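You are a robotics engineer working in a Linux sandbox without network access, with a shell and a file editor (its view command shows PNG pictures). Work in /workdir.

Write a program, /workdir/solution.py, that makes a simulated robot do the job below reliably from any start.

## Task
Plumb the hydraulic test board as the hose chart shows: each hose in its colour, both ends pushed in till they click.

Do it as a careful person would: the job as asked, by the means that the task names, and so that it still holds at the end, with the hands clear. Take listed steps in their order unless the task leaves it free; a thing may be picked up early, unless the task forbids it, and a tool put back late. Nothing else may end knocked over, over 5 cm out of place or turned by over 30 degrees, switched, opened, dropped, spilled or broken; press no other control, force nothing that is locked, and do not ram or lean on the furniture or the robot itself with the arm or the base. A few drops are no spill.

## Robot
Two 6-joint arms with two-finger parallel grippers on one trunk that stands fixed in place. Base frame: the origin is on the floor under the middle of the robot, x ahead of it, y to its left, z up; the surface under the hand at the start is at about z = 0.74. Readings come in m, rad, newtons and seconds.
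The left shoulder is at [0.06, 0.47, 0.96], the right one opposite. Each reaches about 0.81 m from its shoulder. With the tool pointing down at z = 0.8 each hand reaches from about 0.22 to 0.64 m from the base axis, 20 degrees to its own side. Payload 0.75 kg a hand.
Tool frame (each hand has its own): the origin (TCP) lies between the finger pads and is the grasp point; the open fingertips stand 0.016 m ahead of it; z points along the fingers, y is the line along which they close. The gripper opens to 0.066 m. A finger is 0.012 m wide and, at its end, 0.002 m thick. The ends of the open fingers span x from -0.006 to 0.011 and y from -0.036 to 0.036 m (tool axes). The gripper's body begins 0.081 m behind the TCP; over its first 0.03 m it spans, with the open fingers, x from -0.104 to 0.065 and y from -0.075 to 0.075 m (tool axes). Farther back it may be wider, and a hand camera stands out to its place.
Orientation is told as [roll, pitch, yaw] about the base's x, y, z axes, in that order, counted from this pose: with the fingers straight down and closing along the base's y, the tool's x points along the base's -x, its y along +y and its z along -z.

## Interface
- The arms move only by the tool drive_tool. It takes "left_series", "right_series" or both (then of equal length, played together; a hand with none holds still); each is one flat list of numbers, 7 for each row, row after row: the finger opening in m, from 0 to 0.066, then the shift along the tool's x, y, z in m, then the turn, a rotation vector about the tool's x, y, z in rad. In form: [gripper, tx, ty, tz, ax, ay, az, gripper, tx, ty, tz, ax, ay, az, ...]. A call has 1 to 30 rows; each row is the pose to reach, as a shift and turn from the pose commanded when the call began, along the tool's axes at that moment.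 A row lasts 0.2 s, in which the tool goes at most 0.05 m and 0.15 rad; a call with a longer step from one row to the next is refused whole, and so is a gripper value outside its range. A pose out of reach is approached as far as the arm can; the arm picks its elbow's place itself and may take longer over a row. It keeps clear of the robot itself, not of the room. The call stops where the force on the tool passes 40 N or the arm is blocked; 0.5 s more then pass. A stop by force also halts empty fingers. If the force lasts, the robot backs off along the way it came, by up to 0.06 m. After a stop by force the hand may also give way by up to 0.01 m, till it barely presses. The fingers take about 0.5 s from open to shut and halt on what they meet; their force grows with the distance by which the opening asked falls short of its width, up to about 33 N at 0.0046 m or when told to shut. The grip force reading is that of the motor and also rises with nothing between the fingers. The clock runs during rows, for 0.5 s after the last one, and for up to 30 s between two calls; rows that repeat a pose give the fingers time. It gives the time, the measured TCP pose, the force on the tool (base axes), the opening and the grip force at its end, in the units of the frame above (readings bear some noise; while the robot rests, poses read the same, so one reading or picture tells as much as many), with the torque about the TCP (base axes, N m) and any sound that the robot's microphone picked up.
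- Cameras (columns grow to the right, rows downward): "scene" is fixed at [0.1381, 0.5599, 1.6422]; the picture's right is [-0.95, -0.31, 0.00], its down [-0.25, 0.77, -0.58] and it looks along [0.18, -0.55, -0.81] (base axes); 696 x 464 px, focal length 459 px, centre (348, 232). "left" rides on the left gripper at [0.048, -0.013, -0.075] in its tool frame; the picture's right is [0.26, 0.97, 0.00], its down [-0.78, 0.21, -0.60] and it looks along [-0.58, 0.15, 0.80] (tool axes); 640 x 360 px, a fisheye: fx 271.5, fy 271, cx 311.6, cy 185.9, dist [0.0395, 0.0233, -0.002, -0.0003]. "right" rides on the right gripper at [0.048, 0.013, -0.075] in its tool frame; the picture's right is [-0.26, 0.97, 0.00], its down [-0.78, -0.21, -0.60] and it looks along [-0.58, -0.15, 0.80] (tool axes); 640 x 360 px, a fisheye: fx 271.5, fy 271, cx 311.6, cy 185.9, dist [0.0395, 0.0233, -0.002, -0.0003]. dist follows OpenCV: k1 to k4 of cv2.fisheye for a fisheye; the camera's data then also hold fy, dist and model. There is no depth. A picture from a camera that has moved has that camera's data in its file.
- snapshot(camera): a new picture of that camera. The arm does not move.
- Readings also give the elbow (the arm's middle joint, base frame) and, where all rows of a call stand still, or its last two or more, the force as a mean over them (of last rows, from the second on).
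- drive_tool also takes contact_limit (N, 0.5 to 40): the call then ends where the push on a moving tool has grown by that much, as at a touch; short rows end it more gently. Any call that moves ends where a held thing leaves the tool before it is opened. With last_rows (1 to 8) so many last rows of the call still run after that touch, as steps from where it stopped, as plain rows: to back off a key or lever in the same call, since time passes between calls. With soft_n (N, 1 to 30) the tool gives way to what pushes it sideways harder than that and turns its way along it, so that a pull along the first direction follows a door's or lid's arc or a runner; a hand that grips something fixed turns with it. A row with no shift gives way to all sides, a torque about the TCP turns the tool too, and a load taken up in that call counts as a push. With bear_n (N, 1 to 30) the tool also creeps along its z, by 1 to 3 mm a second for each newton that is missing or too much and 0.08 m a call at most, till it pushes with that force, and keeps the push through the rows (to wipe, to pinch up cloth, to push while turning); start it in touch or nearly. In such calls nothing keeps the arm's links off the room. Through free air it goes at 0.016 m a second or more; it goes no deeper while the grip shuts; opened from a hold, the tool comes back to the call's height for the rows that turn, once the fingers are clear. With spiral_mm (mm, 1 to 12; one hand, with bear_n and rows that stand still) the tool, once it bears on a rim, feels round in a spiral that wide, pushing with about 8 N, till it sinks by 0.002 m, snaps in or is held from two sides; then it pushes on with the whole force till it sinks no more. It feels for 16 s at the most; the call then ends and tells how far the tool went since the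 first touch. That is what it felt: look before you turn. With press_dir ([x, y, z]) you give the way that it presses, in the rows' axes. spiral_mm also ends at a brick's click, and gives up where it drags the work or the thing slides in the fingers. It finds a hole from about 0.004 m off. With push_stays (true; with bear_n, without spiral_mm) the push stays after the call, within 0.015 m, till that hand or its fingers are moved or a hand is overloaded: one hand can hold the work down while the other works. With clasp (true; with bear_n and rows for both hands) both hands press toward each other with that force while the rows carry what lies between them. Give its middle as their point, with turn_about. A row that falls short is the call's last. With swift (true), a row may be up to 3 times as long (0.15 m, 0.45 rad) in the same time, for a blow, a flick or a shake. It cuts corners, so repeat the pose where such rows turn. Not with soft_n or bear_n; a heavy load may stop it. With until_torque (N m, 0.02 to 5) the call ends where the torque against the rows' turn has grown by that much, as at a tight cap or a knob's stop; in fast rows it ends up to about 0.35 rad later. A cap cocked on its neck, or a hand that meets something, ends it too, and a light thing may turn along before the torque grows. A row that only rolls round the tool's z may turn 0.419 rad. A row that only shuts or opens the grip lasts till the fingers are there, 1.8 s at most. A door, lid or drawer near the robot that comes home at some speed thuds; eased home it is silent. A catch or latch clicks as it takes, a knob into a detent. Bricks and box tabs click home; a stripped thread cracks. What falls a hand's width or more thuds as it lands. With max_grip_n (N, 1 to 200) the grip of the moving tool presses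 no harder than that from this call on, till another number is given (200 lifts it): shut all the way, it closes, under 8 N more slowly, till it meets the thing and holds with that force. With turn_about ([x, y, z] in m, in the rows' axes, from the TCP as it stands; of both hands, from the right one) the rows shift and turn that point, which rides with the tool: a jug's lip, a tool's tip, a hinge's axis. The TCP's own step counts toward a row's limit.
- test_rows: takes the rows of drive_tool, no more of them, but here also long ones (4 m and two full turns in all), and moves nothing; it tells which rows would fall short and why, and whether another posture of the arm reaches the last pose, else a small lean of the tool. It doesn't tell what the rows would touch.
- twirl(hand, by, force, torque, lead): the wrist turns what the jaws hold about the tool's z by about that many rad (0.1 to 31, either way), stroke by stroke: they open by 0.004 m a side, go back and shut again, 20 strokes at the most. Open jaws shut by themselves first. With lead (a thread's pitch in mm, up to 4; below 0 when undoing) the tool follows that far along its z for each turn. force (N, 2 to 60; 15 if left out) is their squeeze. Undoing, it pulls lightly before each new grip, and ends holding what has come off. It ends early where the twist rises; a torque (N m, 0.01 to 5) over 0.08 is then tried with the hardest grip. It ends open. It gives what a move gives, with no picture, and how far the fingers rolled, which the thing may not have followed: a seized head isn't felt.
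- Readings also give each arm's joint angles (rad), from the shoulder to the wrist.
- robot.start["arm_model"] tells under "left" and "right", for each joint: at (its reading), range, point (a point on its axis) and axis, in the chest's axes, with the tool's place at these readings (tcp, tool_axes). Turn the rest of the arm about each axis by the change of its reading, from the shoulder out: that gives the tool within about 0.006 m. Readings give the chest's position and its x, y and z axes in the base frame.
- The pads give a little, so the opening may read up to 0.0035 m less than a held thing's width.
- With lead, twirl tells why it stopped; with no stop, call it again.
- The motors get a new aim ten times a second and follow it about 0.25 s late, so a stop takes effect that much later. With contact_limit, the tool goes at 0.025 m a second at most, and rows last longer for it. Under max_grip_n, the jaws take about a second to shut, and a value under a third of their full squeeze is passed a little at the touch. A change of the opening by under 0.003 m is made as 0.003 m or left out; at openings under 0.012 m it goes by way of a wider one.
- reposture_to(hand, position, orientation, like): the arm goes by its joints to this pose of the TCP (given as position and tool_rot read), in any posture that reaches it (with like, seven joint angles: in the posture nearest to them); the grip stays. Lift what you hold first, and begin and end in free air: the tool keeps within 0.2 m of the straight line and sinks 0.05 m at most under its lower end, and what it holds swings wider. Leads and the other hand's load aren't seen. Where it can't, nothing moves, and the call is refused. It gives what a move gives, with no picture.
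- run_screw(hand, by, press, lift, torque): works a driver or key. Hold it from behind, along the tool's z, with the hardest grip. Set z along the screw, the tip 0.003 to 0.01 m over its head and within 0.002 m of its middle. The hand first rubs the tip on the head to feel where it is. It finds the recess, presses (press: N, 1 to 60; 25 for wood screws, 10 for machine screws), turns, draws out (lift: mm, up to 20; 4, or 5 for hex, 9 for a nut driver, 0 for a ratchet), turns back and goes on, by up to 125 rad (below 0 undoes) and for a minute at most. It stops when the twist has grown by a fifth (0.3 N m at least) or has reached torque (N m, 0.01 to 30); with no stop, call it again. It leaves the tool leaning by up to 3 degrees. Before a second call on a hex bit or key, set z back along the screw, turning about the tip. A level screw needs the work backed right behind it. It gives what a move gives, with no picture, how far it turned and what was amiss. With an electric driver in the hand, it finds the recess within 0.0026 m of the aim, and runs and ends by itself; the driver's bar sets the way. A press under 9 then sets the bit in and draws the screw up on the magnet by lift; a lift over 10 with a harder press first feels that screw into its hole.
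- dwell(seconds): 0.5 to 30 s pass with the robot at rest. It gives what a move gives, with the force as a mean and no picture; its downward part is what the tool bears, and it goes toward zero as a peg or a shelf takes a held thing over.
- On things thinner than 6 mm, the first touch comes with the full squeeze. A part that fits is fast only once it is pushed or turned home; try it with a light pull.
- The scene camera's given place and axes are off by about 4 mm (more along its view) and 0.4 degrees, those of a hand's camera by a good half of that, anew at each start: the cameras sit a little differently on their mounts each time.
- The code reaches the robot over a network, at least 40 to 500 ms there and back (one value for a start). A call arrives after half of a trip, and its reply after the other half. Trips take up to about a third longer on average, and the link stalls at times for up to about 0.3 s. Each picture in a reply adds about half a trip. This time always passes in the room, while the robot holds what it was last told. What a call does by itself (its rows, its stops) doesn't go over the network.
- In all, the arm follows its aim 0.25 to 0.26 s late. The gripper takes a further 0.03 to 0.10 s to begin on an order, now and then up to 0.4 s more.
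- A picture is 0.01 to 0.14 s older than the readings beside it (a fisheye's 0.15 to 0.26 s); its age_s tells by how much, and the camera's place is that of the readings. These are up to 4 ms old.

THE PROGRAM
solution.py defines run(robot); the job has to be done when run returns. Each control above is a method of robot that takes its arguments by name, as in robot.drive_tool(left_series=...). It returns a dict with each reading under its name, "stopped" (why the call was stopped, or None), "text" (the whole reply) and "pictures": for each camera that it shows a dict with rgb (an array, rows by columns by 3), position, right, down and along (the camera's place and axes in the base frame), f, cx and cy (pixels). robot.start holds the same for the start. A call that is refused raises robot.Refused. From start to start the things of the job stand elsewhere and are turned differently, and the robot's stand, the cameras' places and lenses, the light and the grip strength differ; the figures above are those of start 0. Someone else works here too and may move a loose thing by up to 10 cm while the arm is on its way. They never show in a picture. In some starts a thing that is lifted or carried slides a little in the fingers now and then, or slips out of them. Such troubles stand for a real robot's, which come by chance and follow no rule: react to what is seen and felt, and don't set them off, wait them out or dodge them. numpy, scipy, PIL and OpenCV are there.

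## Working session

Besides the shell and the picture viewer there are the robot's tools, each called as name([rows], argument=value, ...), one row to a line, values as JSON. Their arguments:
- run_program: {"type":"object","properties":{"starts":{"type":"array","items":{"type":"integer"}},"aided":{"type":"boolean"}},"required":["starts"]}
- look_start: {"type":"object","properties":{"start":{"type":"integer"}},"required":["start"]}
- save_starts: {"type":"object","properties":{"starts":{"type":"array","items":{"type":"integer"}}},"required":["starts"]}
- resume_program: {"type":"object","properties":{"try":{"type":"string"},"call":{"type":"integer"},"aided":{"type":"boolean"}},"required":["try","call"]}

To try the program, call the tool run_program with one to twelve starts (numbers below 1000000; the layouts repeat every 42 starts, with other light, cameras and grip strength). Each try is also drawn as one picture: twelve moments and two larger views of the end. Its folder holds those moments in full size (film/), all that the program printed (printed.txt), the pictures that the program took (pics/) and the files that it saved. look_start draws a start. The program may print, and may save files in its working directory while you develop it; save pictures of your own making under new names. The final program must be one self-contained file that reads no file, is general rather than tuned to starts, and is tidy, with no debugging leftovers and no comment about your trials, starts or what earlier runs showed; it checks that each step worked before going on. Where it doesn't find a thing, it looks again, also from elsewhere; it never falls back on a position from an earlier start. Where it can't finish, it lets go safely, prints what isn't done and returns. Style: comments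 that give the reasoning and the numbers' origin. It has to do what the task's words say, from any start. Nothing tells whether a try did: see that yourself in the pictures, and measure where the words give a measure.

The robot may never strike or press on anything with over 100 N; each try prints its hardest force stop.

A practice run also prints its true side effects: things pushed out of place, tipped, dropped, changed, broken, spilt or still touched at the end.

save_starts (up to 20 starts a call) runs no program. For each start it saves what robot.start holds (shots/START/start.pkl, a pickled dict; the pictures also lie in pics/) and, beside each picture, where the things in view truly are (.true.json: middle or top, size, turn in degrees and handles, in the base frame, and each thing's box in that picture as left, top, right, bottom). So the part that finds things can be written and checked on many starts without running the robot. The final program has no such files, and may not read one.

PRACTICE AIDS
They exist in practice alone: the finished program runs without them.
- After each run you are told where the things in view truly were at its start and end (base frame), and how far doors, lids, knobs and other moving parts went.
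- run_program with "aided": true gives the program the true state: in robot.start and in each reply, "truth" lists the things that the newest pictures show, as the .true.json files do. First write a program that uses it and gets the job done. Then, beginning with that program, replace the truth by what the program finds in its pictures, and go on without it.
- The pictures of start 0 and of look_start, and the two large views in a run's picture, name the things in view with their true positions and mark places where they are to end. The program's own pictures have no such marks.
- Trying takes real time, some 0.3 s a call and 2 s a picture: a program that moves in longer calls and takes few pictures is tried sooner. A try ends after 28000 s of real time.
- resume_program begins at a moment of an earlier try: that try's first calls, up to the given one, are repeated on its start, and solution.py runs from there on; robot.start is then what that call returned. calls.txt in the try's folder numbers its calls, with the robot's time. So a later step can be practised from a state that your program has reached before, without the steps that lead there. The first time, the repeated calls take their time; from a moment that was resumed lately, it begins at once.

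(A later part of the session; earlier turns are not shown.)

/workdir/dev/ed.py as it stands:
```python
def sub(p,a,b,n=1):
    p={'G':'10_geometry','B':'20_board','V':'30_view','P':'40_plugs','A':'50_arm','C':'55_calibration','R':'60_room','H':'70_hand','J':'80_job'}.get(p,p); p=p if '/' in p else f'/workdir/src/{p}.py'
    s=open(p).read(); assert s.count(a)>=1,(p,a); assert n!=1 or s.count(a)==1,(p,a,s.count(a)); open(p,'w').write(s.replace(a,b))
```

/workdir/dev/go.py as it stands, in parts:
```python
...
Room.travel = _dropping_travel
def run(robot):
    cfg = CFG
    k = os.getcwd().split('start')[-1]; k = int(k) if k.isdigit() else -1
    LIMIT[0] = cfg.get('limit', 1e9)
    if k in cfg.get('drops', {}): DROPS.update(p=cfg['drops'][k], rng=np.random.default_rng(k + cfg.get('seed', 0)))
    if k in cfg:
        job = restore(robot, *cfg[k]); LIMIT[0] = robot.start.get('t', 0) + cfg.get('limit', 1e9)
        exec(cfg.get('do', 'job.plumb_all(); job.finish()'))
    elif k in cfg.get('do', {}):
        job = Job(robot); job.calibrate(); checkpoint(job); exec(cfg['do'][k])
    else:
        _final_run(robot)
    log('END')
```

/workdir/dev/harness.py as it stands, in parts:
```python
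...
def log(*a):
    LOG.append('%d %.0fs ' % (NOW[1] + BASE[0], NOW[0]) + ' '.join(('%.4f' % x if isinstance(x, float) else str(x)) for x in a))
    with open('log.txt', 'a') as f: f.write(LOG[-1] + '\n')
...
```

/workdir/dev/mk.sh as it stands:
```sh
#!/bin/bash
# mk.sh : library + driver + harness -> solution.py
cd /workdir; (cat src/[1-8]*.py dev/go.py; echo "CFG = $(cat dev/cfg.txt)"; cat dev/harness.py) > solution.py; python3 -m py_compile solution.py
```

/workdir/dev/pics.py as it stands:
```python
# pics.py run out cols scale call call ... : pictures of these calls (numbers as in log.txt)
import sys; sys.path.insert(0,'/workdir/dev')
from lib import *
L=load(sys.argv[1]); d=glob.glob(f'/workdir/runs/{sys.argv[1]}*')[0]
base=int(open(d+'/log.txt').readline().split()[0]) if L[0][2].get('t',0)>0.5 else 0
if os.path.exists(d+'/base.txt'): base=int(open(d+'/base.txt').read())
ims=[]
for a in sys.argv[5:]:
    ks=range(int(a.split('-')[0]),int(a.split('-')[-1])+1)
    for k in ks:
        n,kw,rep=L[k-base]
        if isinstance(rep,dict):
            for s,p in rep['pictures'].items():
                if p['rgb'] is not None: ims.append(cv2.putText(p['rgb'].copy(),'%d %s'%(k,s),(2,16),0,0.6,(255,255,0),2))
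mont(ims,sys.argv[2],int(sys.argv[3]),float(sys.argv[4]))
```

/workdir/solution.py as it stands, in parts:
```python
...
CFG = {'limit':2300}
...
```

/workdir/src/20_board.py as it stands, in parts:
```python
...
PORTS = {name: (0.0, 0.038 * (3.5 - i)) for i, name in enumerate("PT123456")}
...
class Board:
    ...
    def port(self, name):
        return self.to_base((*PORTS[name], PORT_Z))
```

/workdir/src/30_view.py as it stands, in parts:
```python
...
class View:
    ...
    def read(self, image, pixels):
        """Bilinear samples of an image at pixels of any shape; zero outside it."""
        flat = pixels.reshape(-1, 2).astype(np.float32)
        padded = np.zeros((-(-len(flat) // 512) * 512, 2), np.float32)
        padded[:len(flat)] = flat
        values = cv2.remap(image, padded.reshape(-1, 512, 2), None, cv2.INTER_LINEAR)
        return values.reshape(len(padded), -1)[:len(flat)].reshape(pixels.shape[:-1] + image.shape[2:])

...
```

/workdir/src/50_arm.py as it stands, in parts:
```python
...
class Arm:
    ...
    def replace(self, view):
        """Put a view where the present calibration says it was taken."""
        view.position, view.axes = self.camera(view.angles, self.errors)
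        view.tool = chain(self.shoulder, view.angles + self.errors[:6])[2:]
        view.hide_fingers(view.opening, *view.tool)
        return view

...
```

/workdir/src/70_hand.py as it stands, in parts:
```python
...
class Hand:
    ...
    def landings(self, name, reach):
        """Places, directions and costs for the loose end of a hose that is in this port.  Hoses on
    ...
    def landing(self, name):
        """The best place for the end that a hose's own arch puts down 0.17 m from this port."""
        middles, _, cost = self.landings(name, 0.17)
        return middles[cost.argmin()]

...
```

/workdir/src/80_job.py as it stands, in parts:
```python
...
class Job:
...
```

```bash
cd /workdir/dev; python3 - <<'P'
from ed import sub
sub('H','''        """The best place for the end that a hose's own arch puts down 0.17 m from this port."""
        middles, _, cost = self.landings(name, 0.17)''','''        """The best place for the end that a hose's own arch puts down 0.17 m from this port.  From
        the middle ports it is drawn out farther, to lie beyond the plate and not between the blocks."""
        middles, _, cost = self.landings(name, max(0.17, 0.19 - self.arm.outward * PORTS[name][1]))''')
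s=open('go.py').read()
s=s.replace("def run(robot):\n    cfg = CFG\n","""BLIND = {}
_tethered = Job.tethered_ends
def _blind_ends(self, hand, colour, anchor, expected):
    if BLIND.get(anchor, 0) > 0:
        BLIND[anchor] -= 1; log('DEVBLIND'); return iter(())
    return _tethered(self, hand, colour, anchor, expected)
Job.tethered_ends = _blind_ends
def run(robot):
    cfg = CFG
""").replace("    if k in cfg:\n","    BLIND.update({a: 2 for a in cfg.get('blind', {}).get(k, '')})\n    if k in cfg:\n")
open('go.py','w').write(s)
P
echo "{'limit':2600,'blind':{19:'2T46'}}" > cfg.txt; cd /workdir; bash dev/mk.sh
```

```text
(no output)
```

run_program(starts=[13,18,19,51], aided=true)

```text
start 13: the program ran to its end; ended at 1568 s after 777 calls; force stops 1, the hardest at 40 N; side effects: none; picture: runs/040_start13/film.png
truly, at the start (base frame, m): red hose middle [0.41, 0.172, 0.743]; red hose end middle [0.264, 0.174, 0.746], turned -90.0 degrees; red hose end middle [0.556, 0.174, 0.746], turned -90.0 degrees; blue hose middle [0.509, -0.356, 0.744]; blue hose end middle [0.364, -0.34, 0.746], turned -92.0 degrees; blue hose end middle [0.655, -0.374, 0.746], turned -99.0 degrees; yellow hose middle [0.399, 0.208, 0.743]; yellow hose end middle [0.253, 0.207, 0.746], turned -90.0 degrees; yellow hose end middle [0.545, 0.206, 0.746], turned -90.0 degrees; yellow hose middle [0.439, -0.351, 0.743]; yellow hose end middle [0.293, -0.35, 0.746], turned -92.0 degrees; yellow hose end middle [0.585, -0.356, 0.746], turned -94.0 degrees; green hose middle [0.42, 0.253, 0.743]; green hose end middle [0.274, 0.252, 0.746], turned -89.0 degrees; green hose end middle [0.566, 0.257, 0.746], turned -89.0 degrees; green hose middle [0.383,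 -0.251, 0.743]
truly, at the end (base frame, m): red hose middle [0.328, 0.08, 0.825]; red hose end middle [0.41, 0.094, 0.789], turned 125.0 degrees; red hose end middle [0.3, 0.097, 0.789], turned 177.0 degrees; blue hose middle [0.383, 0.042, 0.83]; blue hose end middle [0.3, 0.059, 0.789], turned -145.0 degrees; blue hose end middle [0.48, 0.07, 0.789], turned -81.0 degrees; yellow hose middle [0.38, -0.027, 0.849]; yellow hose end middle [0.3, -0.017, 0.789], turned -143.0 degrees; yellow hose end middle [0.455, 0.0, 0.789], turned 14.0 degrees; yellow hose middle [0.355, 0.0, 0.862]; yellow hose end middle [0.3, 0.021, 0.789], turned -55.0 degrees; yellow hose end middle [0.385, 0.0, 0.789], turned 24.0 degrees; green hose middle [0.353, -0.081, 0.86]; green hose end middle [0.3, -0.055, 0.789], turned -149.0 degrees; green hose end middle [0.385, -0.081, 0.789], turned -3.0 degrees; green hose middle [0.388, -0.085, 0.852]
All hoses are in, and each end has clicked.

start 18: the program ran to its end; ended at 1122 s after 587 calls; force stops 0; side effects: none; picture: runs/040_start18/film.png
truly, at the start (base frame, m): red hose middle [0.398, 0.218, 0.743]; red hose end middle [0.252, 0.222, 0.746], turned -91.0 degrees; red hose end middle [0.545, 0.217, 0.746], turned -91.0 degrees; blue hose middle [0.39, -0.282, 0.743]; blue hose end middle [0.243, -0.286, 0.746], turned -88.0 degrees; blue hose end middle [0.536, -0.274, 0.746], turned -88.0 degrees; yellow hose middle [0.515, 0.267, 0.743]; yellow hose end middle [0.371, 0.241, 0.746], turned -80.0 degrees; yellow hose end middle [0.66, 0.29, 0.746], turned -80.0 degrees; yellow hose middle [0.49, -0.32, 0.743]; yellow hose end middle [0.345, -0.341, 0.746], turned -82.0 degrees; yellow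 hose end middle [0.635, -0.301, 0.746], turned -82.0 degrees; green hose middle [0.451, 0.29, 0.743]; green hose end middle [0.305, 0.286, 0.746], turned -88.0 degrees; green hose end middle [0.597, 0.297, 0.746], turned -88.0 degrees; green hose middle [0.384, -0.2, 0.743]
truly, at the end (base frame, m): red hose middle [0.348, 0.113, 0.817]; red hose end middle [0.3, 0.147, 0.789], turned -149.0 degrees; red hose end middle [0.41, 0.145, 0.789], turned -115.0 degrees; blue hose middle [0.384, 0.092, 0.829]; blue hose end middle [0.3, 0.109, 0.789], turned -140.0 degrees; blue hose end middle [0.48, 0.119, 0.789], turned -108.0 degrees; yellow hose middle [0.383, 0.025, 0.852]; yellow hose end middle [0.3, 0.033, 0.789], turned -135.0 degrees; yellow hose end middle [0.455, 0.049, 0.789], turned 48.0 degrees; yellow hose middle [0.34, 0.025, 0.841]; yellow hose end middle [0.3, 0.071, 0.789], turned -140.0 degrees; yellow hose end middle [0.385, 0.049, 0.789], turned -63.0 degrees; green hose middle [0.363, -0.014, 0.858]; green hose end middle [0.3, -0.005, 0.789], turned -125.0 degrees; green hose end middle [0.385, -0.031, 0.789], turned 14.0 degrees; green hose middle [0.373, -0.016, 0.843]
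All hoses are in, and each end has clicked.

start 19: the program ran to its end; ended at 1537 s after 794 calls; force stops 1, the hardest at 40 N; side effects: none; picture: runs/040_start19/film.png
truly, at the start (base frame, m): red hose middle [0.479, 0.187, 0.743]; red hose end middle [0.334, 0.167, 0.746], turned -81.0 degrees; red hose end middle [0.622, 0.211, 0.746], turned -80.0 degrees; blue hose middle [0.42, -0.334, 0.743]; blue hose end middle [0.274, -0.336, 0.746], turned -89.0 degrees; blue hose end middle [0.566, -0.329, 0.746], turned -89.0 degrees; yellow hose middle [0.51, 0.25, 0.743]; yellow hose end middle [0.364, 0.236, 0.746], turned -85.0 degrees; yellow hose end middle [0.656, 0.26, 0.746], turned -85.0 degrees; yellow hose middle [0.411, -0.381, 0.743]; yellow hose end middle [0.265, -0.389, 0.746], turned -88.0 degrees; yellow hose end middle [0.557, -0.376, 0.746], turned -88.0 degrees; green hose middle [0.386, 0.2, 0.744]; green hose end middle [0.243, 0.177, 0.747], turned -87.0 degrees; green hose end middle [0.524, 0.247, 0.747], turned -66.0 degrees; green hose middle [0.395, -0.254, 0.743]
truly, at the end (base frame, m): red hose middle [0.349, 0.057, 0.83]; red hose end middle [0.3, 0.097, 0.789], turned -154.0 degrees; red hose end middle [0.41, 0.094, 0.789], turned -86.0 degrees; blue hose middle [0.38, 0.059, 0.853]; blue hose end middle [0.3, 0.06, 0.791], turned -85.0 degrees; blue hose end middle [0.479, 0.069, 0.79], turned -18.0 degrees; yellow hose middle [0.383, -0.028, 0.849]; yellow hose end middle [0.3, -0.017, 0.789], turned -108.0 degrees; yellow hose end middle [0.455, -0.001, 0.789], turned 41.0 degrees; yellow hose middle [0.317, 0.012, 0.811]; yellow hose end middle [0.3, 0.021, 0.789], turned 171.0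 degrees; yellow hose end middle [0.385, -0.001, 0.789], turned 177.0 degrees; green hose middle [0.353, -0.079, 0.86]; green hose end middle [0.3, -0.055, 0.789], turned -145.0 degrees; green hose end middle [0.385, -0.081, 0.789], turned 6.0 degrees; green hose middle [0.386, -0.084, 0.854]
All hoses are in, and each end has clicked.

start 51: the program ran to its end; ended at 1228 s after 634 calls; force stops 0; side effects: none; picture: runs/040_start51/film.png
truly, at the start (base frame, m): red hose middle [0.403, 0.22, 0.743]; red hose end middle [0.257, 0.217, 0.746], turned -88.0 degrees; red hose end middle [0.549, 0.225, 0.746], turned -88.0 degrees; blue hose middle [0.534, -0.291, 0.743]; blue hose end middle [0.388, -0.299, 0.746], turned -86.0 degrees; blue hose end middle [0.68, -0.279, 0.746], turned -86.0 degrees; yellow hose middle [0.507, 0.27, 0.743]; yellow hose end middle [0.362, 0.286, 0.746], turned -97.0 degrees; yellow hose end middle [0.652, 0.25, 0.746], turned -97.0 degrees; yellow hose middle [0.461, -0.31, 0.743]; yellow hose end middle [0.316, -0.329, 0.746], turned -83.0 degrees; yellow hose end middle [0.606, -0.293, 0.746], turned -83.0 degrees; green hose middle [0.418, 0.311, 0.743]; green hose end middle [0.272, 0.312, 0.746], turned -90.0 degrees; green hose end middle [0.564, 0.312, 0.746], turned -90.0 degrees; green hose middle [0.408, -0.189, 0.743]
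truly, at the end (base frame, m): red hose middle [0.351, 0.109, 0.831]; red hose end middle [0.3, 0.147, 0.789], turned -143.0 degrees; red hose end middle [0.41, 0.145, 0.789], turned -54.0 degrees; blue hose middle [0.388, 0.095, 0.842]; blue hose end middle [0.3, 0.11, 0.789], turned -139.0 degrees; blue hose end middle [0.48, 0.119, 0.789], turned -19.0 degrees; yellow hose middle [0.381, 0.025, 0.851]; yellow hose end middle [0.3, 0.033, 0.789], turned -144.0 degrees; yellow hose end middle [0.455, 0.05, 0.789], turned 0.0 degrees; yellow hose middle [0.337, 0.021, 0.83]; yellow hose end middle [0.3, 0.071, 0.789], turned -145.0 degrees; yellow hose end middle [0.385, 0.049, 0.789], turned -63.0 degrees; green hose middle [0.335, -0.047, 0.806]; green hose end middle [0.3, -0.005, 0.789], turned -145.0 degrees; green hose end middle [0.385, -0.031, 0.789], turned -33.0 degrees; green hose middle [0.366, -0.027, 0.815]
All hoses are in, and each end has clicked.
```

```bash
cd /workdir; for r in 040_start19 040_start13; do bash dev/brief.sh $r | cut -c1-420; done
```

```text
 <18 left [ 0.7 -0.6  0.5 -3.7 -2.4 -1.9  0.2 -1.  -2.7  0.   0.  -0.  -0.1  0.6 -1.5] [ 0.303  -0.0389 -0.0082] [0> <35 right [-1.1 -0.2 -0.1  1.6  0.9  1.9  2.1 -0.  -1.2 -0.  -0.1  0.   0.1 -1.6 -1.6] [ 0.3026 -0.038  -0.009 ] [> <36 [0.25 0.18 0.22 0.22 0.25 0.31 0.21 0.19 0.17 0.2  0.2  0.22 0.12 0.1 ]>
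42 90s passes [('yellow', 'right'), ('blue', 'right'), ('white', 'left')]:
42 90s give yellow right: pick[dip-0 s0.74 th70.2 b23.7 n2.1 w12.0] laid
60 122s receive yellow left: pick[dip-1 s0.63 th92.7 b22.2 n2.3 w12.0] laid
79 163s give white left: pick[dip1 s0.76 th70.2 b24.9 n1.9 w12.0] laid
97 198s receive white right: pick[dip6 s0.60 th90.3 b24.7 n2.9 w12.0] laid
118 246s give blue right: pick[dip-0 s0.71 th90.7 b25.1 n3.2 w12.2] laid
136 282s receive blue left: pick[dip0 s0.65 th89.1 b22.5 n2.8 w12.0] laid
163 335s passes []:
163 335s plug green 3 : pick[dip-1 s0.74 th52.4 b25.3 n-0.5 w12.0] az-85 t(0.3,5.7,0.2) t(0.2,0.1,-3.8) SNAP push(-9.2)
187 379s plug green stick base @3: ? LOOSE pick[dip-0 s0.65 th70.0 b42.2 n2.1 w1.7] laid
206 417s plug green stick base @3: pick[dip47 s0.66 th51.9 b23.9 n3.4 w11.8] az-100 t(0.5,5.9,0.8) t(0.2,0.5,-3.3) SNAP push(-9.6)
227 458s plug yellow 2 : pick[dip-0 s0.79 th52.3 b24.4 n-0.3 w12.0] az-85 t(1.5,6.4,0.1) t(0.4,-0.3,-1.8) SNAP push(-9.2)
253 505s plug yellow boom rod @2: <253 DEVBLIND> <253 DEVBLIND> <257 pull   tip -0.4 0.1 -7.7 [  5.8  -9.1 -17.1]> <258 pull   tip -0.3 0.0 -6.8 [  4.7  -7.2 -23.1]> <259 pull   tip 0.3 0.2 -5.3 [  5.1  -4.9 -19.2]> POP <260 pull   tip 11.9 4.1 22.1 [-1.7  4.   0.1]> laid
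268 532s plug yellow 2 : pick[dip0 s0.72 th59.3 b27.0 n0.3 w10.8] az-80 t(1.5,5.1,0.4) t(1.0,-0.6,-3.3) SNAP push(-9.7)
292 571s plug yellow boom rod @2: ? pick[dip24 s0.63 th51.5 b23.4 n4.0 w10.8] az-75 slide7.5 laid
317 621s plug yellow boom rod @2: pick[dip27 s0.73 th52.5 b24.6 n4.0 w12.0] az-75 t(1.1,8.0,0.8) t(0.3,0.1,-3.7) SNAP push(-9.5)
338 661s inspect left:
344 674s plug yellow 1 : pick[dip5 s0.66 th52.5 b24.4 n-0.1 w12.0] az-130 t(1.0,6.6,0.7) t(1.6,0.3,-3.0) SNAP push(-9.6)
368 717s plug yellow boom base @1: ? pick[dip28 s0.70 th53.2 b25.6 n3.7 w11.3] az-95 t(1.7,6.2,0.9) t(0.6,0.2,-3.1) SNAP push(-9.3)
393 768s plug blue T : pick[dip4 s0.76 th52.5 b25.5 n1.7 w12.0] az-85 t(2.2,4.6,-0.1) t(1.0,-0.3,-2.7) SNAP push(-9.7)
419 814s plug blue tank @T: <419 DEVBLIND> <419 DEVBLIND> <423 pull   tip 0.8 -0.3 -8.1 [  8.9  -9.7 -18. ]> <424 pull   tip 0.8 0.1 -6.0 [  3.9  -5.6 -21.8]> POP <425 pull   tip 9.6 3.6 14.2 [-0.2  0.1 -5.4]> laid
433 839s plug blue T : pick[dip-2 s0.69 th63.4 b24.2 n0.4 w12.0] az-85 t(1.1,6.1,0.2) t(1.1,-0.1,-2.6) SNAP push(-9.4)
457 880s plug blue tank @T: ? pick[dip-1 s0.63 th63.4 b25.1 n0.2 w12.2] az-80 slide1.5 t(0.2,5.3,0.9) t(1.4,-0.2,-1.7) SNAP push(-9.4)
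483 930s inspect left:
489 943s plug red P : pick[dip1 s0.81 th51.3 b24.4 n-0.4 w12.2] az-95 t(1.8,6.7,0.5) t(1.3,-0.1,-1.6) SNAP push(-9.5)
513 987s plug red pump @P: ? pick[dip3 s0.77 th52.6 b25.5 n0.5 w12.0] az-85 <527 TROUBLE 4.2354 1> STOP@528 <528 MISS [-0.4   0.02  0.07 -0.92  1.41  0.98]> t(1.7,6.9,0.2) t(1.6,0.2,-3.5) SNAP push(-9.5)
543 1045s plug green 4 : pick[dip-0 s0.70 th52.0 b23.2 n0.5 w12.2] az85 t(1.2,-5.8,-0.3) t(1.2,0.1,-2.8) SNAP push(-9.6)
567 1090s plug green stick rod @4: <567 DEVBLIND> <567 DEVBLIND> <571 pull   tip -0.2 -0.1 -7.3 [  6.9   7.1 -21.3]> <572 pull   tip 0.0 -0.2 -5.9 [  4.2   3.8 -23.2]> POP <573 pull   tip 7.9 -4.4 11.4 [ 0.5 -0.9 -8.1]> laid
581 1118s plug green 4 : pick[dip0 s0.80 th52.1 b24.7 n0.0 w12.0] az85 t(2.5,-5.4,-0.1) t(0.5,-0.1,-3.8) SNAP push(-9.9)
605 1158s plug green stick rod @4: ? pick[dip2 s0.77 th52.5 b24.6 n0.3 w12.0] az85 t(0.2,-5.3,-0.1) t(-0.5,-0.0,-4.5) SNAP push(-9.9)
630 1212s inspect right:
636 1224s plug white 5 : pick[dip2 s0.78 th52.7 b23.9 n-0.2 w12.2] az85 t(1.4,-6.5,-0.5) t(0.8,-0.0,-3.6) SNAP push(-9.7)
661 1274s plug white bucket base @5: ? pick[dip7 s0.77 th53.0 b24.4 n2.7 w12.2] az60 t(1.1,-6.3,-0.1) t(0.3,-0.3,-3.0) SNAP push(-9.5)
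687 1328s plug white 6 : pick[dip10 s0.79 th51.8 b22.8 n3.4 w12.0] az85 t(1.3,-5.1,-0.2) t(1.5,0.0,-2.9) SNAP push(-9.7)
713 1376s plug white bucket rod @6: <713 DEVBLIND> <713 DEVBLIND> <717 pull   tip 0.4 -0.0 -8.7 [  2.2   0.2 -20.2]> <718 pull   tip 0.7 -0.1 -7.1 [  3.4  -0.1 -21.8]> <719 pull   tip 3.1 -0.5 -4.1 [  2.1  -2.7 -10.4]> POP <720 pull   tip 6.4 -2.5 1.2 [-0.9 -0.5 -7.7]> laid
728 1404s plug white 6 : pick[dip2 s0.80 th51.7 b23.8 n0.7 w12.0] az85 t(0.8,-5.9,0.2) t(1.7,-0.4,-2.2) SNAP push(-9.2)
752 1446s plug white bucket rod @6: ? pick[dip2 s0.83 th70.1 b25.0 n1.5 w12.2] az85 t(0.7,-4.8,-0.1) t(-0.1,-0.2,-3.9) SNAP push(-9.9)
777 1498s inspect right:
784 1516s inspect left:
789 1527s inspect right: <794 END> <794 real 3047 cpu 79>
 <18 left [ 0.2 -0.   0.2 -1.5 -0.8 -0.5 -0.7 -0.2  1.3 -0.2  0.   0.   0.3 -0.4  1.8] [ 0.2985 -0.0392 -0.0038] [1> <35 right [ 0.9 -0.2  0.3 -2.3 -1.6 -1.8 -1.   1.3  3.7 -0.1  0.  -0.  -0.4  0.2 -1. ] [ 0.302  -0.0373  0.0029] [> <36 [0.16 0.11 0.2  0.19 0.2  0.27 0.29 0.18 0.19 0.16 0.17 0.14 0.12 0.1 ]>
42 88s passes [('yellow', 'right'), ('blue', 'right'), ('white', 'left')]:
42 88s give yellow right: pick[dip0 s0.78 th89.0 b23.5 n3.8 w12.2] laid
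60 123s receive yellow left: pick[dip2 s0.69 th90.6 b22.7 n2.2 w12.0] laid
79 164s give white left: pick[dip2 s0.87 th89.8 b24.1 n2.2 w12.2] laid
97 203s receive white right: cl? pick[dip6 s0.60 th87.5 b25.1 n3.8 w12.2] laid
117 249s give blue right: pick[dip2 s0.74 th89.3 b23.6 n4.2 w12.2] laid
135 283s receive blue left: pick[dip1 s0.69 th89.1 b23.4 n2.2 w12.2] laid
160 332s passes []:
160 332s plug green 3 : pick[dip0 s0.81 th51.7 b21.8 n0.6 w12.2] az-90 t(2.1,5.9,0.1) t(1.3,0.1,-2.6) SNAP push(-9.7)
186 375s plug green stick base @3: ? pick[dip33 s0.77 th52.0 b24.7 n4.6 w10.9] az-95 t(1.7,7.5,0.1) t(0.8,0.7,-3.5) SNAP push(-9.8)
211 424s plug yellow 2 : pick[dip-2 s0.75 th54.1 b24.6 n-1.0 w12.2] az-85 t(2.2,5.0,0.2) t(0.3,0.5,-3.8) SNAP push(-9.7)
237 469s plug yellow boom rod @2: ? pick[dip25 s0.62 th52.1 b25.1 n3.2 w10.7] az-75 slide5.0 t(1.0,7.7,-0.2) t(0.5,0.6,-2.7) SNAP push(-9.8)
263 519s plug yellow 1 : pick[dip6 s0.72 th52.4 b23.5 n1.4 w12.2] az-85 t(2.4,6.6,0.5) t(1.6,-0.1,-0.7) t(0.8,0.3,-0.0) t(-1.7,0.9,0.2) t(-0.3,-1.7,0.3) t(-0.6,4.5,0.3) t(-0.1,2.1,0.4) t(3.7,0.5,-2.2) push(-5.0) rock(-5.5) rock(-5.6) t(1.8,5.9,0.3) t(0.2,1.8,0.2) t(2.1,1.1,0.3) t(2.2,-0.1,0.3) t(-0.4,0.2,0.2) t(-3.2,1.2,0.1) t(-2.7,0.5,0.2) t(0.1,-2.9,0.3) t(4.7,0.6,-2.3) push(-4.3) STOP@308 rock(-4.9) rock(-4.9) lai
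317 634s plug yellow 1 : pick[dip-2 s0.78 th52.0 b24.9 n0.8 w12.2] az-85 t(2.5,4.9,1.5) t(-1.6,0.3,-1.9) SNAP push(-9.3)
339 670s plug yellow boom base @1: ? pick[dip-0 s0.80 th60.4 b28.2 n0.8 w12.2] az-95 t(1.8,3.9,0.5) t(-0.1,0.8,-3.6) SNAP push(-9.7)
367 721s plug blue T : pick[dip7 s0.80 th51.7 b24.5 n2.5 w12.2] az-85 t(2.5,6.0,0.1) t(0.5,0.4,-1.7) SNAP push(-9.7)
393 766s plug blue tank @T: ? pick[dip21 s0.74 th52.8 b25.5 n5.3 w12.2] az-80 t(1.2,7.5,-0.8) t(0.0,0.6,-3.2) SNAP push(-9.2)
418 816s plug red P : pick[dip0 s0.82 th63.3 b23.5 n1.2 w12.2] az-95 t(1.2,7.4,-0.5) t(1.2,0.5,-3.1) SNAP push(-9.5)
444 864s plug red pump @P: ? pick[dip1 s0.85 th64.0 b24.7 n-0.6 w10.7] az-85 t(1.1,7.3,0.2) t(0.7,0.7,-2.4) SNAP push(-9.3)
472 921s plug green 4 : pick[dip-0 s0.73 th52.0 b23.8 n1.0 w12.2] az75 t(1.0,-3.4,-0.6) t(0.5,-0.8,-2.8) SNAP push(-9.6)
496 964s plug green stick rod @4: ? pick[dip22 s0.76 th53.1 b23.8 n5.8 w12.0] az85 t(-0.1,-4.0,-1.2) t(1.7,-0.6,-3.7) SNAP push(-9.6)
523 1020s plug white 5 : pick[dip2 s0.81 th52.1 b23.7 n0.8 w12.2] az80 t(1.6,-5.4,-0.7) t(0.2,-0.6,-4.3) SNAP push(-9.8)
549 1066s plug white bucket base @5: ? <553 AMBIGUOUS> ? pick[dip8 s0.79 th51.5 b24.5 n3.5 w12.0] az65 t(1.6,-5.2,0.2) t(-0.1,-0.6,-2.6) SNAP push(-9.7)
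576 1118s plug white 6 : pick[dip0 s0.80 th52.6 b22.2 n0.2 w12.2] az85 t(1.4,-6.6,-0.6) t(0.6,-0.6,-4.5) SNAP push(-10.7)
606 1170s plug white bucket rod @6: ? pick[dip7 s0.78 th65.3 b24.2 n1.9 w11.7] az85 t(1.7,-5.6,-0.5) t(-0.3,-0.9,-4.6) SNAP push(-9.5)
636 1236s inspect left:
641 1245s inspect right:
646 1255s plug red P @pump: ? ? ? ? ? ? cl? ? ? ? ? ? ? ? cl? ? <698 pull   tip 1.5 1.0 -6.2 [  7.1  -5.3 -15.7]> <699 pull   tip 2.4 1.0 -4.1 [  7.1  -3.9 -20.9]> POP <700 pull   tip 11.5 5.4 18.1 [ 0.9  0.5 -6.3]> POP laid
708 1430s plug red P : pick[dip-1 s0.78 th70.5 b24.5 n-0.8 w10.7] az-95 t(0.7,7.1,0.2) t(-0.0,0.4,-4.2) SNAP push(-9.2)
732 1475s plug red pump @P: ? ? pick[dip18 s0.79 th52.8 b24.0 n2.5 w10.7] az-85 t(0.9,5.5,0.0) t(0.9,0.9,-2.6) SNAP push(-9.5)
760 1530s inspect left:
767 1548s inspect left:
772 1558s inspect right: <777 END> <777 real 3018 cpu 81>
```

```bash
cd /workdir; for r in 040_start18 040_start51; do bash dev/brief.sh $r | cut -c1-300; done
```

```text
 <18 left [-0.3 -0.  -0.2  0.3 -1.4  2.2  1.3  1.  -0.4  0.2 -0.3  0.   0.4 -1.  -0.5] [ 0.3046  0.0124 -0.0051] [0> <35 right [ 1.5  0.2  0.1 -5.5 -0.5 -0.1  1.1 -0.6 -2.8  0.1  0.2  0.  -0.3  1.6 -0.7] [ 0.3038  0.0115 -0.0067] [> <36 [0.1  0.17 0.1  0.12 0.18 0.15 0.11 0.2  0.11 0.22 0.13 0.19 0.
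42 89s passes [('yellow', 'right'), ('blue', 'right'), ('white', 'left')]:
42 89s give yellow right: pick[dip0 s0.80 th90.1 b23.8 n3.5 w12.2] laid
60 128s receive yellow left: pick[dip1 s0.63 th91.1 b23.7 n1.9 w12.2] laid
79 169s give white left: pick[dip2 s0.88 th89.6 b22.8 n3.0 w12.2] laid
97 203s receive white right: pick[dip4 s0.63 th88.1 b22.3 n4.0 w12.2] laid
117 250s give blue right: pick[dip1 s0.77 th69.2 b22.2 n2.0 w12.2] laid
137 288s receive blue left: pick[dip4 s0.70 th88.0 b22.0 n2.7 w12.2] laid
162 337s passes []:
162 337s plug green 3 : pick[dip-0 s0.82 th52.3 b24.5 n0.2 w12.2] az-80 t(0.3,7.0,-0.7) t(2.0,0.2,-4.7) SNAP push(-9.9)
186 376s plug green stick base @3: ? pick[dip36 s0.72 th51.9 b24.7 n4.0 w12.2] az-100 t(1.5,7.3,0.3) t(0.9,-0.3,-3.3) SNAP push(-9.2)
211 422s plug yellow 2 : pick[dip0 s0.82 th52.4 b24.2 n0.4 w12.2] az-80 t(2.1,5.5,0.3) t(1.2,-0.6,-2.3) SNAP push(-9.7)
239 472s plug yellow boom rod @2: ? pick[dip27 s0.70 th52.4 b24.3 n3.2 w12.2] az-75 t(1.7,5.8,0.7) t(0.8,0.0,-3.7) SNAP push(-9.8)
266 521s plug yellow 1 : pick[dip5 s0.72 th52.3 b24.3 n-0.2 w12.2] az-80 t(1.1,5.9,-0.2) t(1.6,-0.2,-3.6) SNAP push(-9.5)
292 565s plug yellow boom base @1: ? pick[dip8 s0.82 th53.5 b25.0 n-1.8 w11.6] az-95 t(1.2,6.4,0.1) t(0.7,-0.3,-4.0) SNAP push(-9.9)
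317 615s plug blue T : pick[dip6 s0.82 th52.6 b24.7 n1.2 w12.2] az-80 t(2.3,5.9,0.2) t(2.1,-0.4,-2.3) SNAP push(-9.4)
343 661s plug blue tank @T: ? pick[dip19 s0.80 th53.2 b23.4 n4.2 w10.5] az-80 t(1.2,7.3,0.2) t(0.4,-0.3,-4.0) SNAP push(-9.4)
369 714s plug red P : pick[dip1 s0.80 th62.7 b24.8 n1.1 w12.2] az-90 t(0.8,6.6,0.3) t(1.3,-0.6,-1.8) SNAP push(-9.6)
395 762s plug red pump @P: ? pick[dip12 s0.84 th62.8 b22.3 n3.1 w12.2] az-85 t(1.5,6.5,1.3) t(0.4,-0.8,-2.1) SNAP push(-9.1)
423 818s plug green 4 : pick[dip-0 s0.76 th57.4 b24.2 n0.6 w12.2] az90 t(1.3,-7.0,-0.6) t(1.4,-0.1,-3.0) SNAP push(-9.5)
447 860s plug green stick rod @4: ? pick[dip11 s0.74 th58.5 b24.4 n0.8 w11.9] az85 t(0.8,-6.1,-0.4) t(1.0,0.0,-4.4) SNAP push(-9.9)
472 907s plug white 5 : pick[dip1 s0.82 th52.0 b23.7 n-0.7 w12.2] az80 t(2.2,-6.5,-0.0) t(0.0,-0.1,-3.1) SNAP push(-10.0)
498 952s plug white bucket base @5: ? pick[dip8 s0.83 th63.4 b23.4 n4.5 w10.5] az65 t(2.0,-7.6,-0.3) t(0.5,0.5,-2.4) SNAP push(-9.3)
523 999s plug white 6 : pick[dip11 s0.83 th51.7 b22.4 n1.2 w12.2] az90 t(1.1,-6.6,-0.1) t(0.5,-0.4,-2.5) SNAP push(-9.5)
549 1044s plug white bucket rod @6: ? pick[dip15 s0.79 th63.5 b22.2 n3.7 w12.2] az85 t(1.2,-7.2,-0.2) t(0.0,0.1,-4.2) SNAP push(-9.6)
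577 1102s inspect left:
582 1112s inspect right: <587 END> <587 real 2195 cpu 60>
 <18 left [-0.6 -0.1  0.4  1.6 -1.2 -1.4 -2.   0.3  2.   0.2 -0.1 -0.  -0.4  0.5 -0.1] [ 0.3001  0.0161 -0.003 ] [0> <35 right [-0.8 -0.4  0.7  0.9  1.4 -0.9  0.  -4.5 -0.4 -0.2 -0.1  0.   0.5  0.9 -1.1] [ 0.2974  0.0134 -0.0087] [> <36 [0.18 0.24 0.18 0.2  0.14 0.26 0.25 0.3  0.3  0.15 0.25 0.27 0.
42 86s passes [('yellow', 'right'), ('blue', 'right'), ('white', 'left')]:
42 86s give yellow right: pick[dip-0 s0.81 th90.2 b24.2 n3.8 w12.2] laid
60 124s receive yellow left: pick[dip-2 s0.65 th91.0 b22.4 n1.7 w12.2] laid
79 165s give white left: pick[dip1 s0.87 th89.3 b22.5 n2.7 w12.2] laid
97 198s receive white right: pick[dip3 s0.65 th90.7 b23.2 n3.9 w12.2] laid
119 248s give blue right: pick[dip-0 s0.77 th89.9 b23.8 n2.2 w12.2] laid
139 284s receive blue left: pick[dip1 s0.66 th90.8 b21.5 n2.2 w12.2] laid
166 335s passes []:
166 335s plug green 3 : pick[dip-0 s0.81 th52.6 b22.5 n1.0 w12.2] az-85 t(3.1,4.7,0.4) t(1.8,-0.2,-3.1) SNAP push(-9.4)
190 374s plug green stick base @3: ? LOOSE pick[dip-1 s0.70 th69.7 b50.3 n0.3 w2.6] laid
211 418s plug green stick base @3: pick[dip2 s0.87 th70.2 b23.6 n-0.6 w12.2] az-95 t(2.1,6.7,0.3) t(1.2,-0.1,-3.2) SNAP push(-10.1)
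233 460s plug yellow 2 : pick[dip-1 s0.80 th51.8 b23.9 n0.4 w12.2] az-85 t(2.2,5.8,1.1) t(1.6,0.1,-0.9) SNAP push(-9.7)
259 506s plug yellow boom rod @2: ? pick[dip27 s0.72 th52.2 b23.9 n3.2 w11.9] az-75 t(1.7,6.6,1.0) t(0.6,-0.1,-1.3) SNAP push(-9.4)
284 554s plug yellow 1 : pick[dip5 s0.67 th51.8 b25.3 n-0.2 w12.2] az-85 t(2.0,6.4,0.9) t(1.2,0.2,-3.1) SNAP push(-9.9)
310 599s plug yellow boom base @1: ? pick[dip7 s0.77 th57.4 b24.6 n3.2 w11.6] az-95 t(1.0,6.5,0.2) t(2.2,1.6,0.2) t(-0.1,0.1,0.6) t(3.4,0.1,-2.2) SNAP push(-9.6)
337 656s plug blue T : pick[dip2 s0.78 th53.1 b24.0 n0.5 w12.2] az-85 t(2.5,7.9,0.1) t(1.2,-0.1,-0.5) t(-0.7,0.0,-0.4) t(-2.8,0.2,0.2) t(1.0,-4.1,0.2) t(-0.1,-0.2,-2.4) SNAP push(-9.6)
367 715s plug blue tank @T: ? pick[dip15 s0.76 th52.3 b23.8 n5.2 w12.2] az-80 t(1.1,7.3,-0.6) t(2.0,0.1,-3.8) SNAP push(-9.4)
393 766s plug red P : pick[dip0 s0.79 th52.0 b22.8 n0.6 w12.2] az-85 t(1.0,4.4,0.4) t(1.6,-0.1,-1.5) SNAP push(-9.5)
419 817s plug red pump @P: ? pick[dip-0 s0.81 th70.6 b23.5 n-0.4 w11.9] az-85 t(0.9,3.4,1.4) t(0.6,-0.1,-2.7) SNAP push(-10.7)
447 869s plug green 4 : pick[dip-0 s0.79 th70.9 b22.9 n0.6 w12.2] az115 t(-0.0,-4.5,-0.3) t(0.7,-0.3,-4.1) SNAP push(-10.0)
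472 918s plug green stick rod @4: ? pick[dip12 s0.74 th56.4 b23.2 n3.3 w11.6] az85 t(2.6,-4.6,-0.1) t(-0.3,-0.1,-4.0) SNAP push(-10.6)
498 975s plug white 5 : pick[dip2 s0.81 th51.9 b24.9 n-0.5 w12.2] az90 t(2.2,-5.6,-0.2) t(1.2,-0.3,-2.9) push(-7.2) rock(-8.6) SNAP rock(-14.5)
526 1026s plug white bucket base @5: ? pick[dip2 s0.85 th57.1 b25.4 n0.4 w12.2] az65 t(3.5,-6.3,0.5) t(0.1,-0.3,-2.0) SNAP push(-9.8)
552 1081s plug white 6 : pick[dip13 s0.84 th52.5 b23.6 n5.1 w12.2] az85 t(0.7,-6.8,-0.4) t(-0.4,-0.3,-3.7) SNAP push(-9.0)
578 1126s plug white bucket rod @6: ? pick[dip4 s0.85 th56.3 b19.6 n2.3 w12.2] <594 NO PORT POSTURE> laid
598 1160s plug white bucket rod @6: pick[dip2 s0.86 th51.9 b24.2 n0.7 w12.2] az85 t(1.8,-4.5,-0.1) t(1.0,-0.0,-3.3) push(-6.0) rock(-6.5) SNAP rock(-9.9)
624 1208s inspect left:
629 1218s inspect right: <634 END> <634 real 2489 cpu 63>
```

```bash
cd /workdir; awk '$1>=513 && $1<=543' runs/040_start19/log.txt | cut -c1-250; awk '$1>=630 && $1<=710' runs/040_start13/log.txt | cut -c1-250; cd dev; python3 pics.py 040_start13 /workdir/v/a.png 2 1.2 636-646; python3 pics.py 040_start19 /workdir/v/b.png 3 0.8 513-540 784-794
```

```text
513 987s   ck
513 987s == plug red pump anchor P
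517 997s  loose end? ['mid [0.3385 0.2146 0.7506] az 93 dip 10 s 0.72[true [-4.5  2.4 -4.6] dip 2]', 'mid [0.4432 0.1006 0.7583] az 71 dip -25 s 0.39[true [-143.2   -3.6   30.7] dip 90]']
521 1005s   close look mid [0.3393 0.2146 0.7451] az 93 dip 3 s 0.76 [true [-5.3  2.4  0.9] dip 2]
523 1011s   above mid [0.3393 0.2143 0.7453] az 93 dip 4 s 0.78 now 0.79 firm [52. 24.  0.  0.  0.] 0.0240 [-0.93  0.81  1.51  0.33  1.37  0.43]
526 1015s   picked mid [0.3395 0.2141 0.7454] az 93 dip 3 s 0.77 [true [-4.5  2.9  0.6] dip 2] miss [-0.4  1.8  0.2] theta 52.6 back 25.5 n 0.5 y 0.3 w 0.0120
527 1016s   port pump az -85 [-0.56  0.62  1.89  1.53 -0.69 -0.84]
527 1016s TROUBLE 4.2354 1
528 1019s STOPPED left joints allow a turn about the tool's z of: [2.967, -2.967] | stops so far: 1, the hardest at 40 N | stopped in row 10 (left hand): the force on the tool passed its limit at 40 N (the readings are
528 1019s MISS [-0.4   0.02  0.07 -0.92  1.41  0.98]
534 1027s   hold: slide 0.0 score 0.49 w 0.0120 [true [-2.8  3.3  0.1] dip 89]
534 1027s   rings 1 [-0.3 -0.1  0.1]
535 1030s   tap    tip 1.7 6.9 0.2 [-1.9  1.6 16.2]
536 1033s   tap    tip 1.6 0.2 -3.5 [-0.8 -1.2 12.1]
537 1035s HEARD snap
537 1035s   push   tip 1.5 0.2 -9.5 [-2.5  4.1 24.9]
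540 1038s   ck
543 1045s == plug green 4 anchor None
630 1225s HEARD snap
630 1225s   push   tip -0.3 -0.7 -9.5 [-6.3 -4.5 25.4]
633 1228s   ck
636 1236s == inspect left
638 1239s   rings at ['P']
640 1242s   rings at []
641 1245s == inspect right
643 1248s   rings at []
645 1252s   rings at []
646 1255s == plug red P anchor pump
648 1258s  loose end? ['mid [ 0.4074 -0.0278  0.764 ] az 47 dip 48 s 0.46[true [  2.6 121.8  25. ] dip 89]']
650 1260s  loose end? []
652 1263s  loose end? ['mid [0.4267 0.0101 0.7869] az -106 dip -8 s 0.45[true [-16.7  83.9   2.1] dip 89]', 'mid [0.3018 0.0935 0.7874] az 95 dip 10 s 0.40[true [-1.8  3.5  1.6] dip 90]', 'mid [0.3982 0.0838 0.7924] az 10 dip -8 s 0.40[true [11.8 10.
654 1267s  loose end? []
657 1277s  loose end? ['mid [0.3045 0.101  0.7955] az 66 dip 34 s 0.42[true [-4.5 -4.  -6.5] dip 90]', 'mid [0.3439 0.012  0.7551] az -40 dip -10 s 0.40[true [-43.9  85.   33.9] dip 90]', 'mid [0.3182 0.0267 0.7799] az -56 dip 56 s 0.38[true [-18.2  
660 1290s  loose end? ['mid [0.3025 0.0956 0.7899] az 4 dip 29 s 0.55[true [-2.5  1.4 -0.9] dip 90]', 'mid [0.435  0.0984 0.7635] az 80 dip 29 s 0.41[true [-25.   -4.4  25.5] dip 89]', 'mid [0.4475 0.1097 0.7981] az 13 dip 26 s 0.40[true [-37.5 -15.7
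665 1307s   close look mid [0.3004 0.0988 0.8002] az 90 dip 40 s 0.35 [true [ -0.4  -1.8 -11.2] dip 90]
669 1322s  loose end? ['mid [0.4286 0.0729 0.7946] az 94 dip 20 s 0.35[true [-18.6  21.1  -5.6] dip 89]', 'mid [0.4021 0.0672 0.7951] az -132 dip -20 s 0.33[true [ 7.9 26.8 -6.1] dip 89]']
671 1329s  loose end? ['mid [0.4356 0.0294 0.7582] az 73 dip 25 s 0.50[true [-25.6  64.6  30.8] dip 89]', 'mid [ 0.4212 -0.0394  0.7571] az 54 dip 8 s 0.44[true [-11.2 133.4  31.9] dip 89]']
673 1332s  loose end? []
675 1335s  loose end? ['mid [0.4269 0.0132 0.7878] az -119 dip -20 s 0.46[true [-16.9  80.8   1.2] dip 89]', 'mid [0.397  0.0847 0.7959] az 11 dip -13 s 0.41[true [13.   9.3 -6.9] dip 89]', 'mid [0.3017 0.0933 0.7871] az 96 dip 12 s 0.40[true [-1.7  
677 1339s  loose end? []
680 1349s  loose end? ['mid [0.3031 0.0997 0.7937] az 75 dip 36 s 0.41[true [-3.1 -2.7 -4.7] dip 90]', 'mid [0.3482 0.0041 0.7862] az -151 dip 11 s 0.36[true [-48.2  92.9   2.8] dip 90]', 'mid [0.3313 0.016  0.7874] az -150 dip 8 s 0.34[true [-31.3  
683 1362s  loose end? ['mid [0.3114 0.095  0.7959] az -8 dip 67 s 0.55[true [-11.4   2.   -6.9] dip 90]', 'mid [0.4524 0.0997 0.7942] az 69 dip 27 s 0.40[true [-42.4  -5.7  -5.2] dip 89]']
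688 1380s   close look mid [0.3004 0.0898 0.7989] az -101 dip 77 s 0.43 [true [-0.4  7.2 -9.9] dip 90]
692 1395s  loose end? ['mid [0.4281 0.0746 0.7924] az 94 dip 20 s 0.36[true [-18.1  19.4  -3.4] dip 89]', 'mid [0.398  0.0725 0.781 ] az -112 dip 42 s 0.32[true [12.  21.5  8. ] dip 89]']
698 1410s   pull   tip 1.5 1.0 -6.2 [  7.1  -5.3 -15.7]
699 1411s   pull   tip 2.4 1.0 -4.1 [  7.1  -3.9 -20.9]
700 1412s HEARD pop
700 1412s   pull   tip 11.5 5.4 18.1 [ 0.9  0.5 -6.3]
703 1419s HEARD pop
704 1422s   dangle mid [0.4978 0.255  0.9727] az -180 dip 65 s 1.00 [-0.56  0.2   1.64  0.31  0.93 -0.7 ]
708 1430s   laid mid [0.2712 0.2526 0.7461] az -180 dip -0 s 1.00 [-0.56  0.67  1.84 -0.35  1.23 -0.34]
708 1430s == plug red P anchor None
710 1432s  near ends red ['mid [0.2538 0.2373 0.7463] az -103 dip 0 s 0.73']
```

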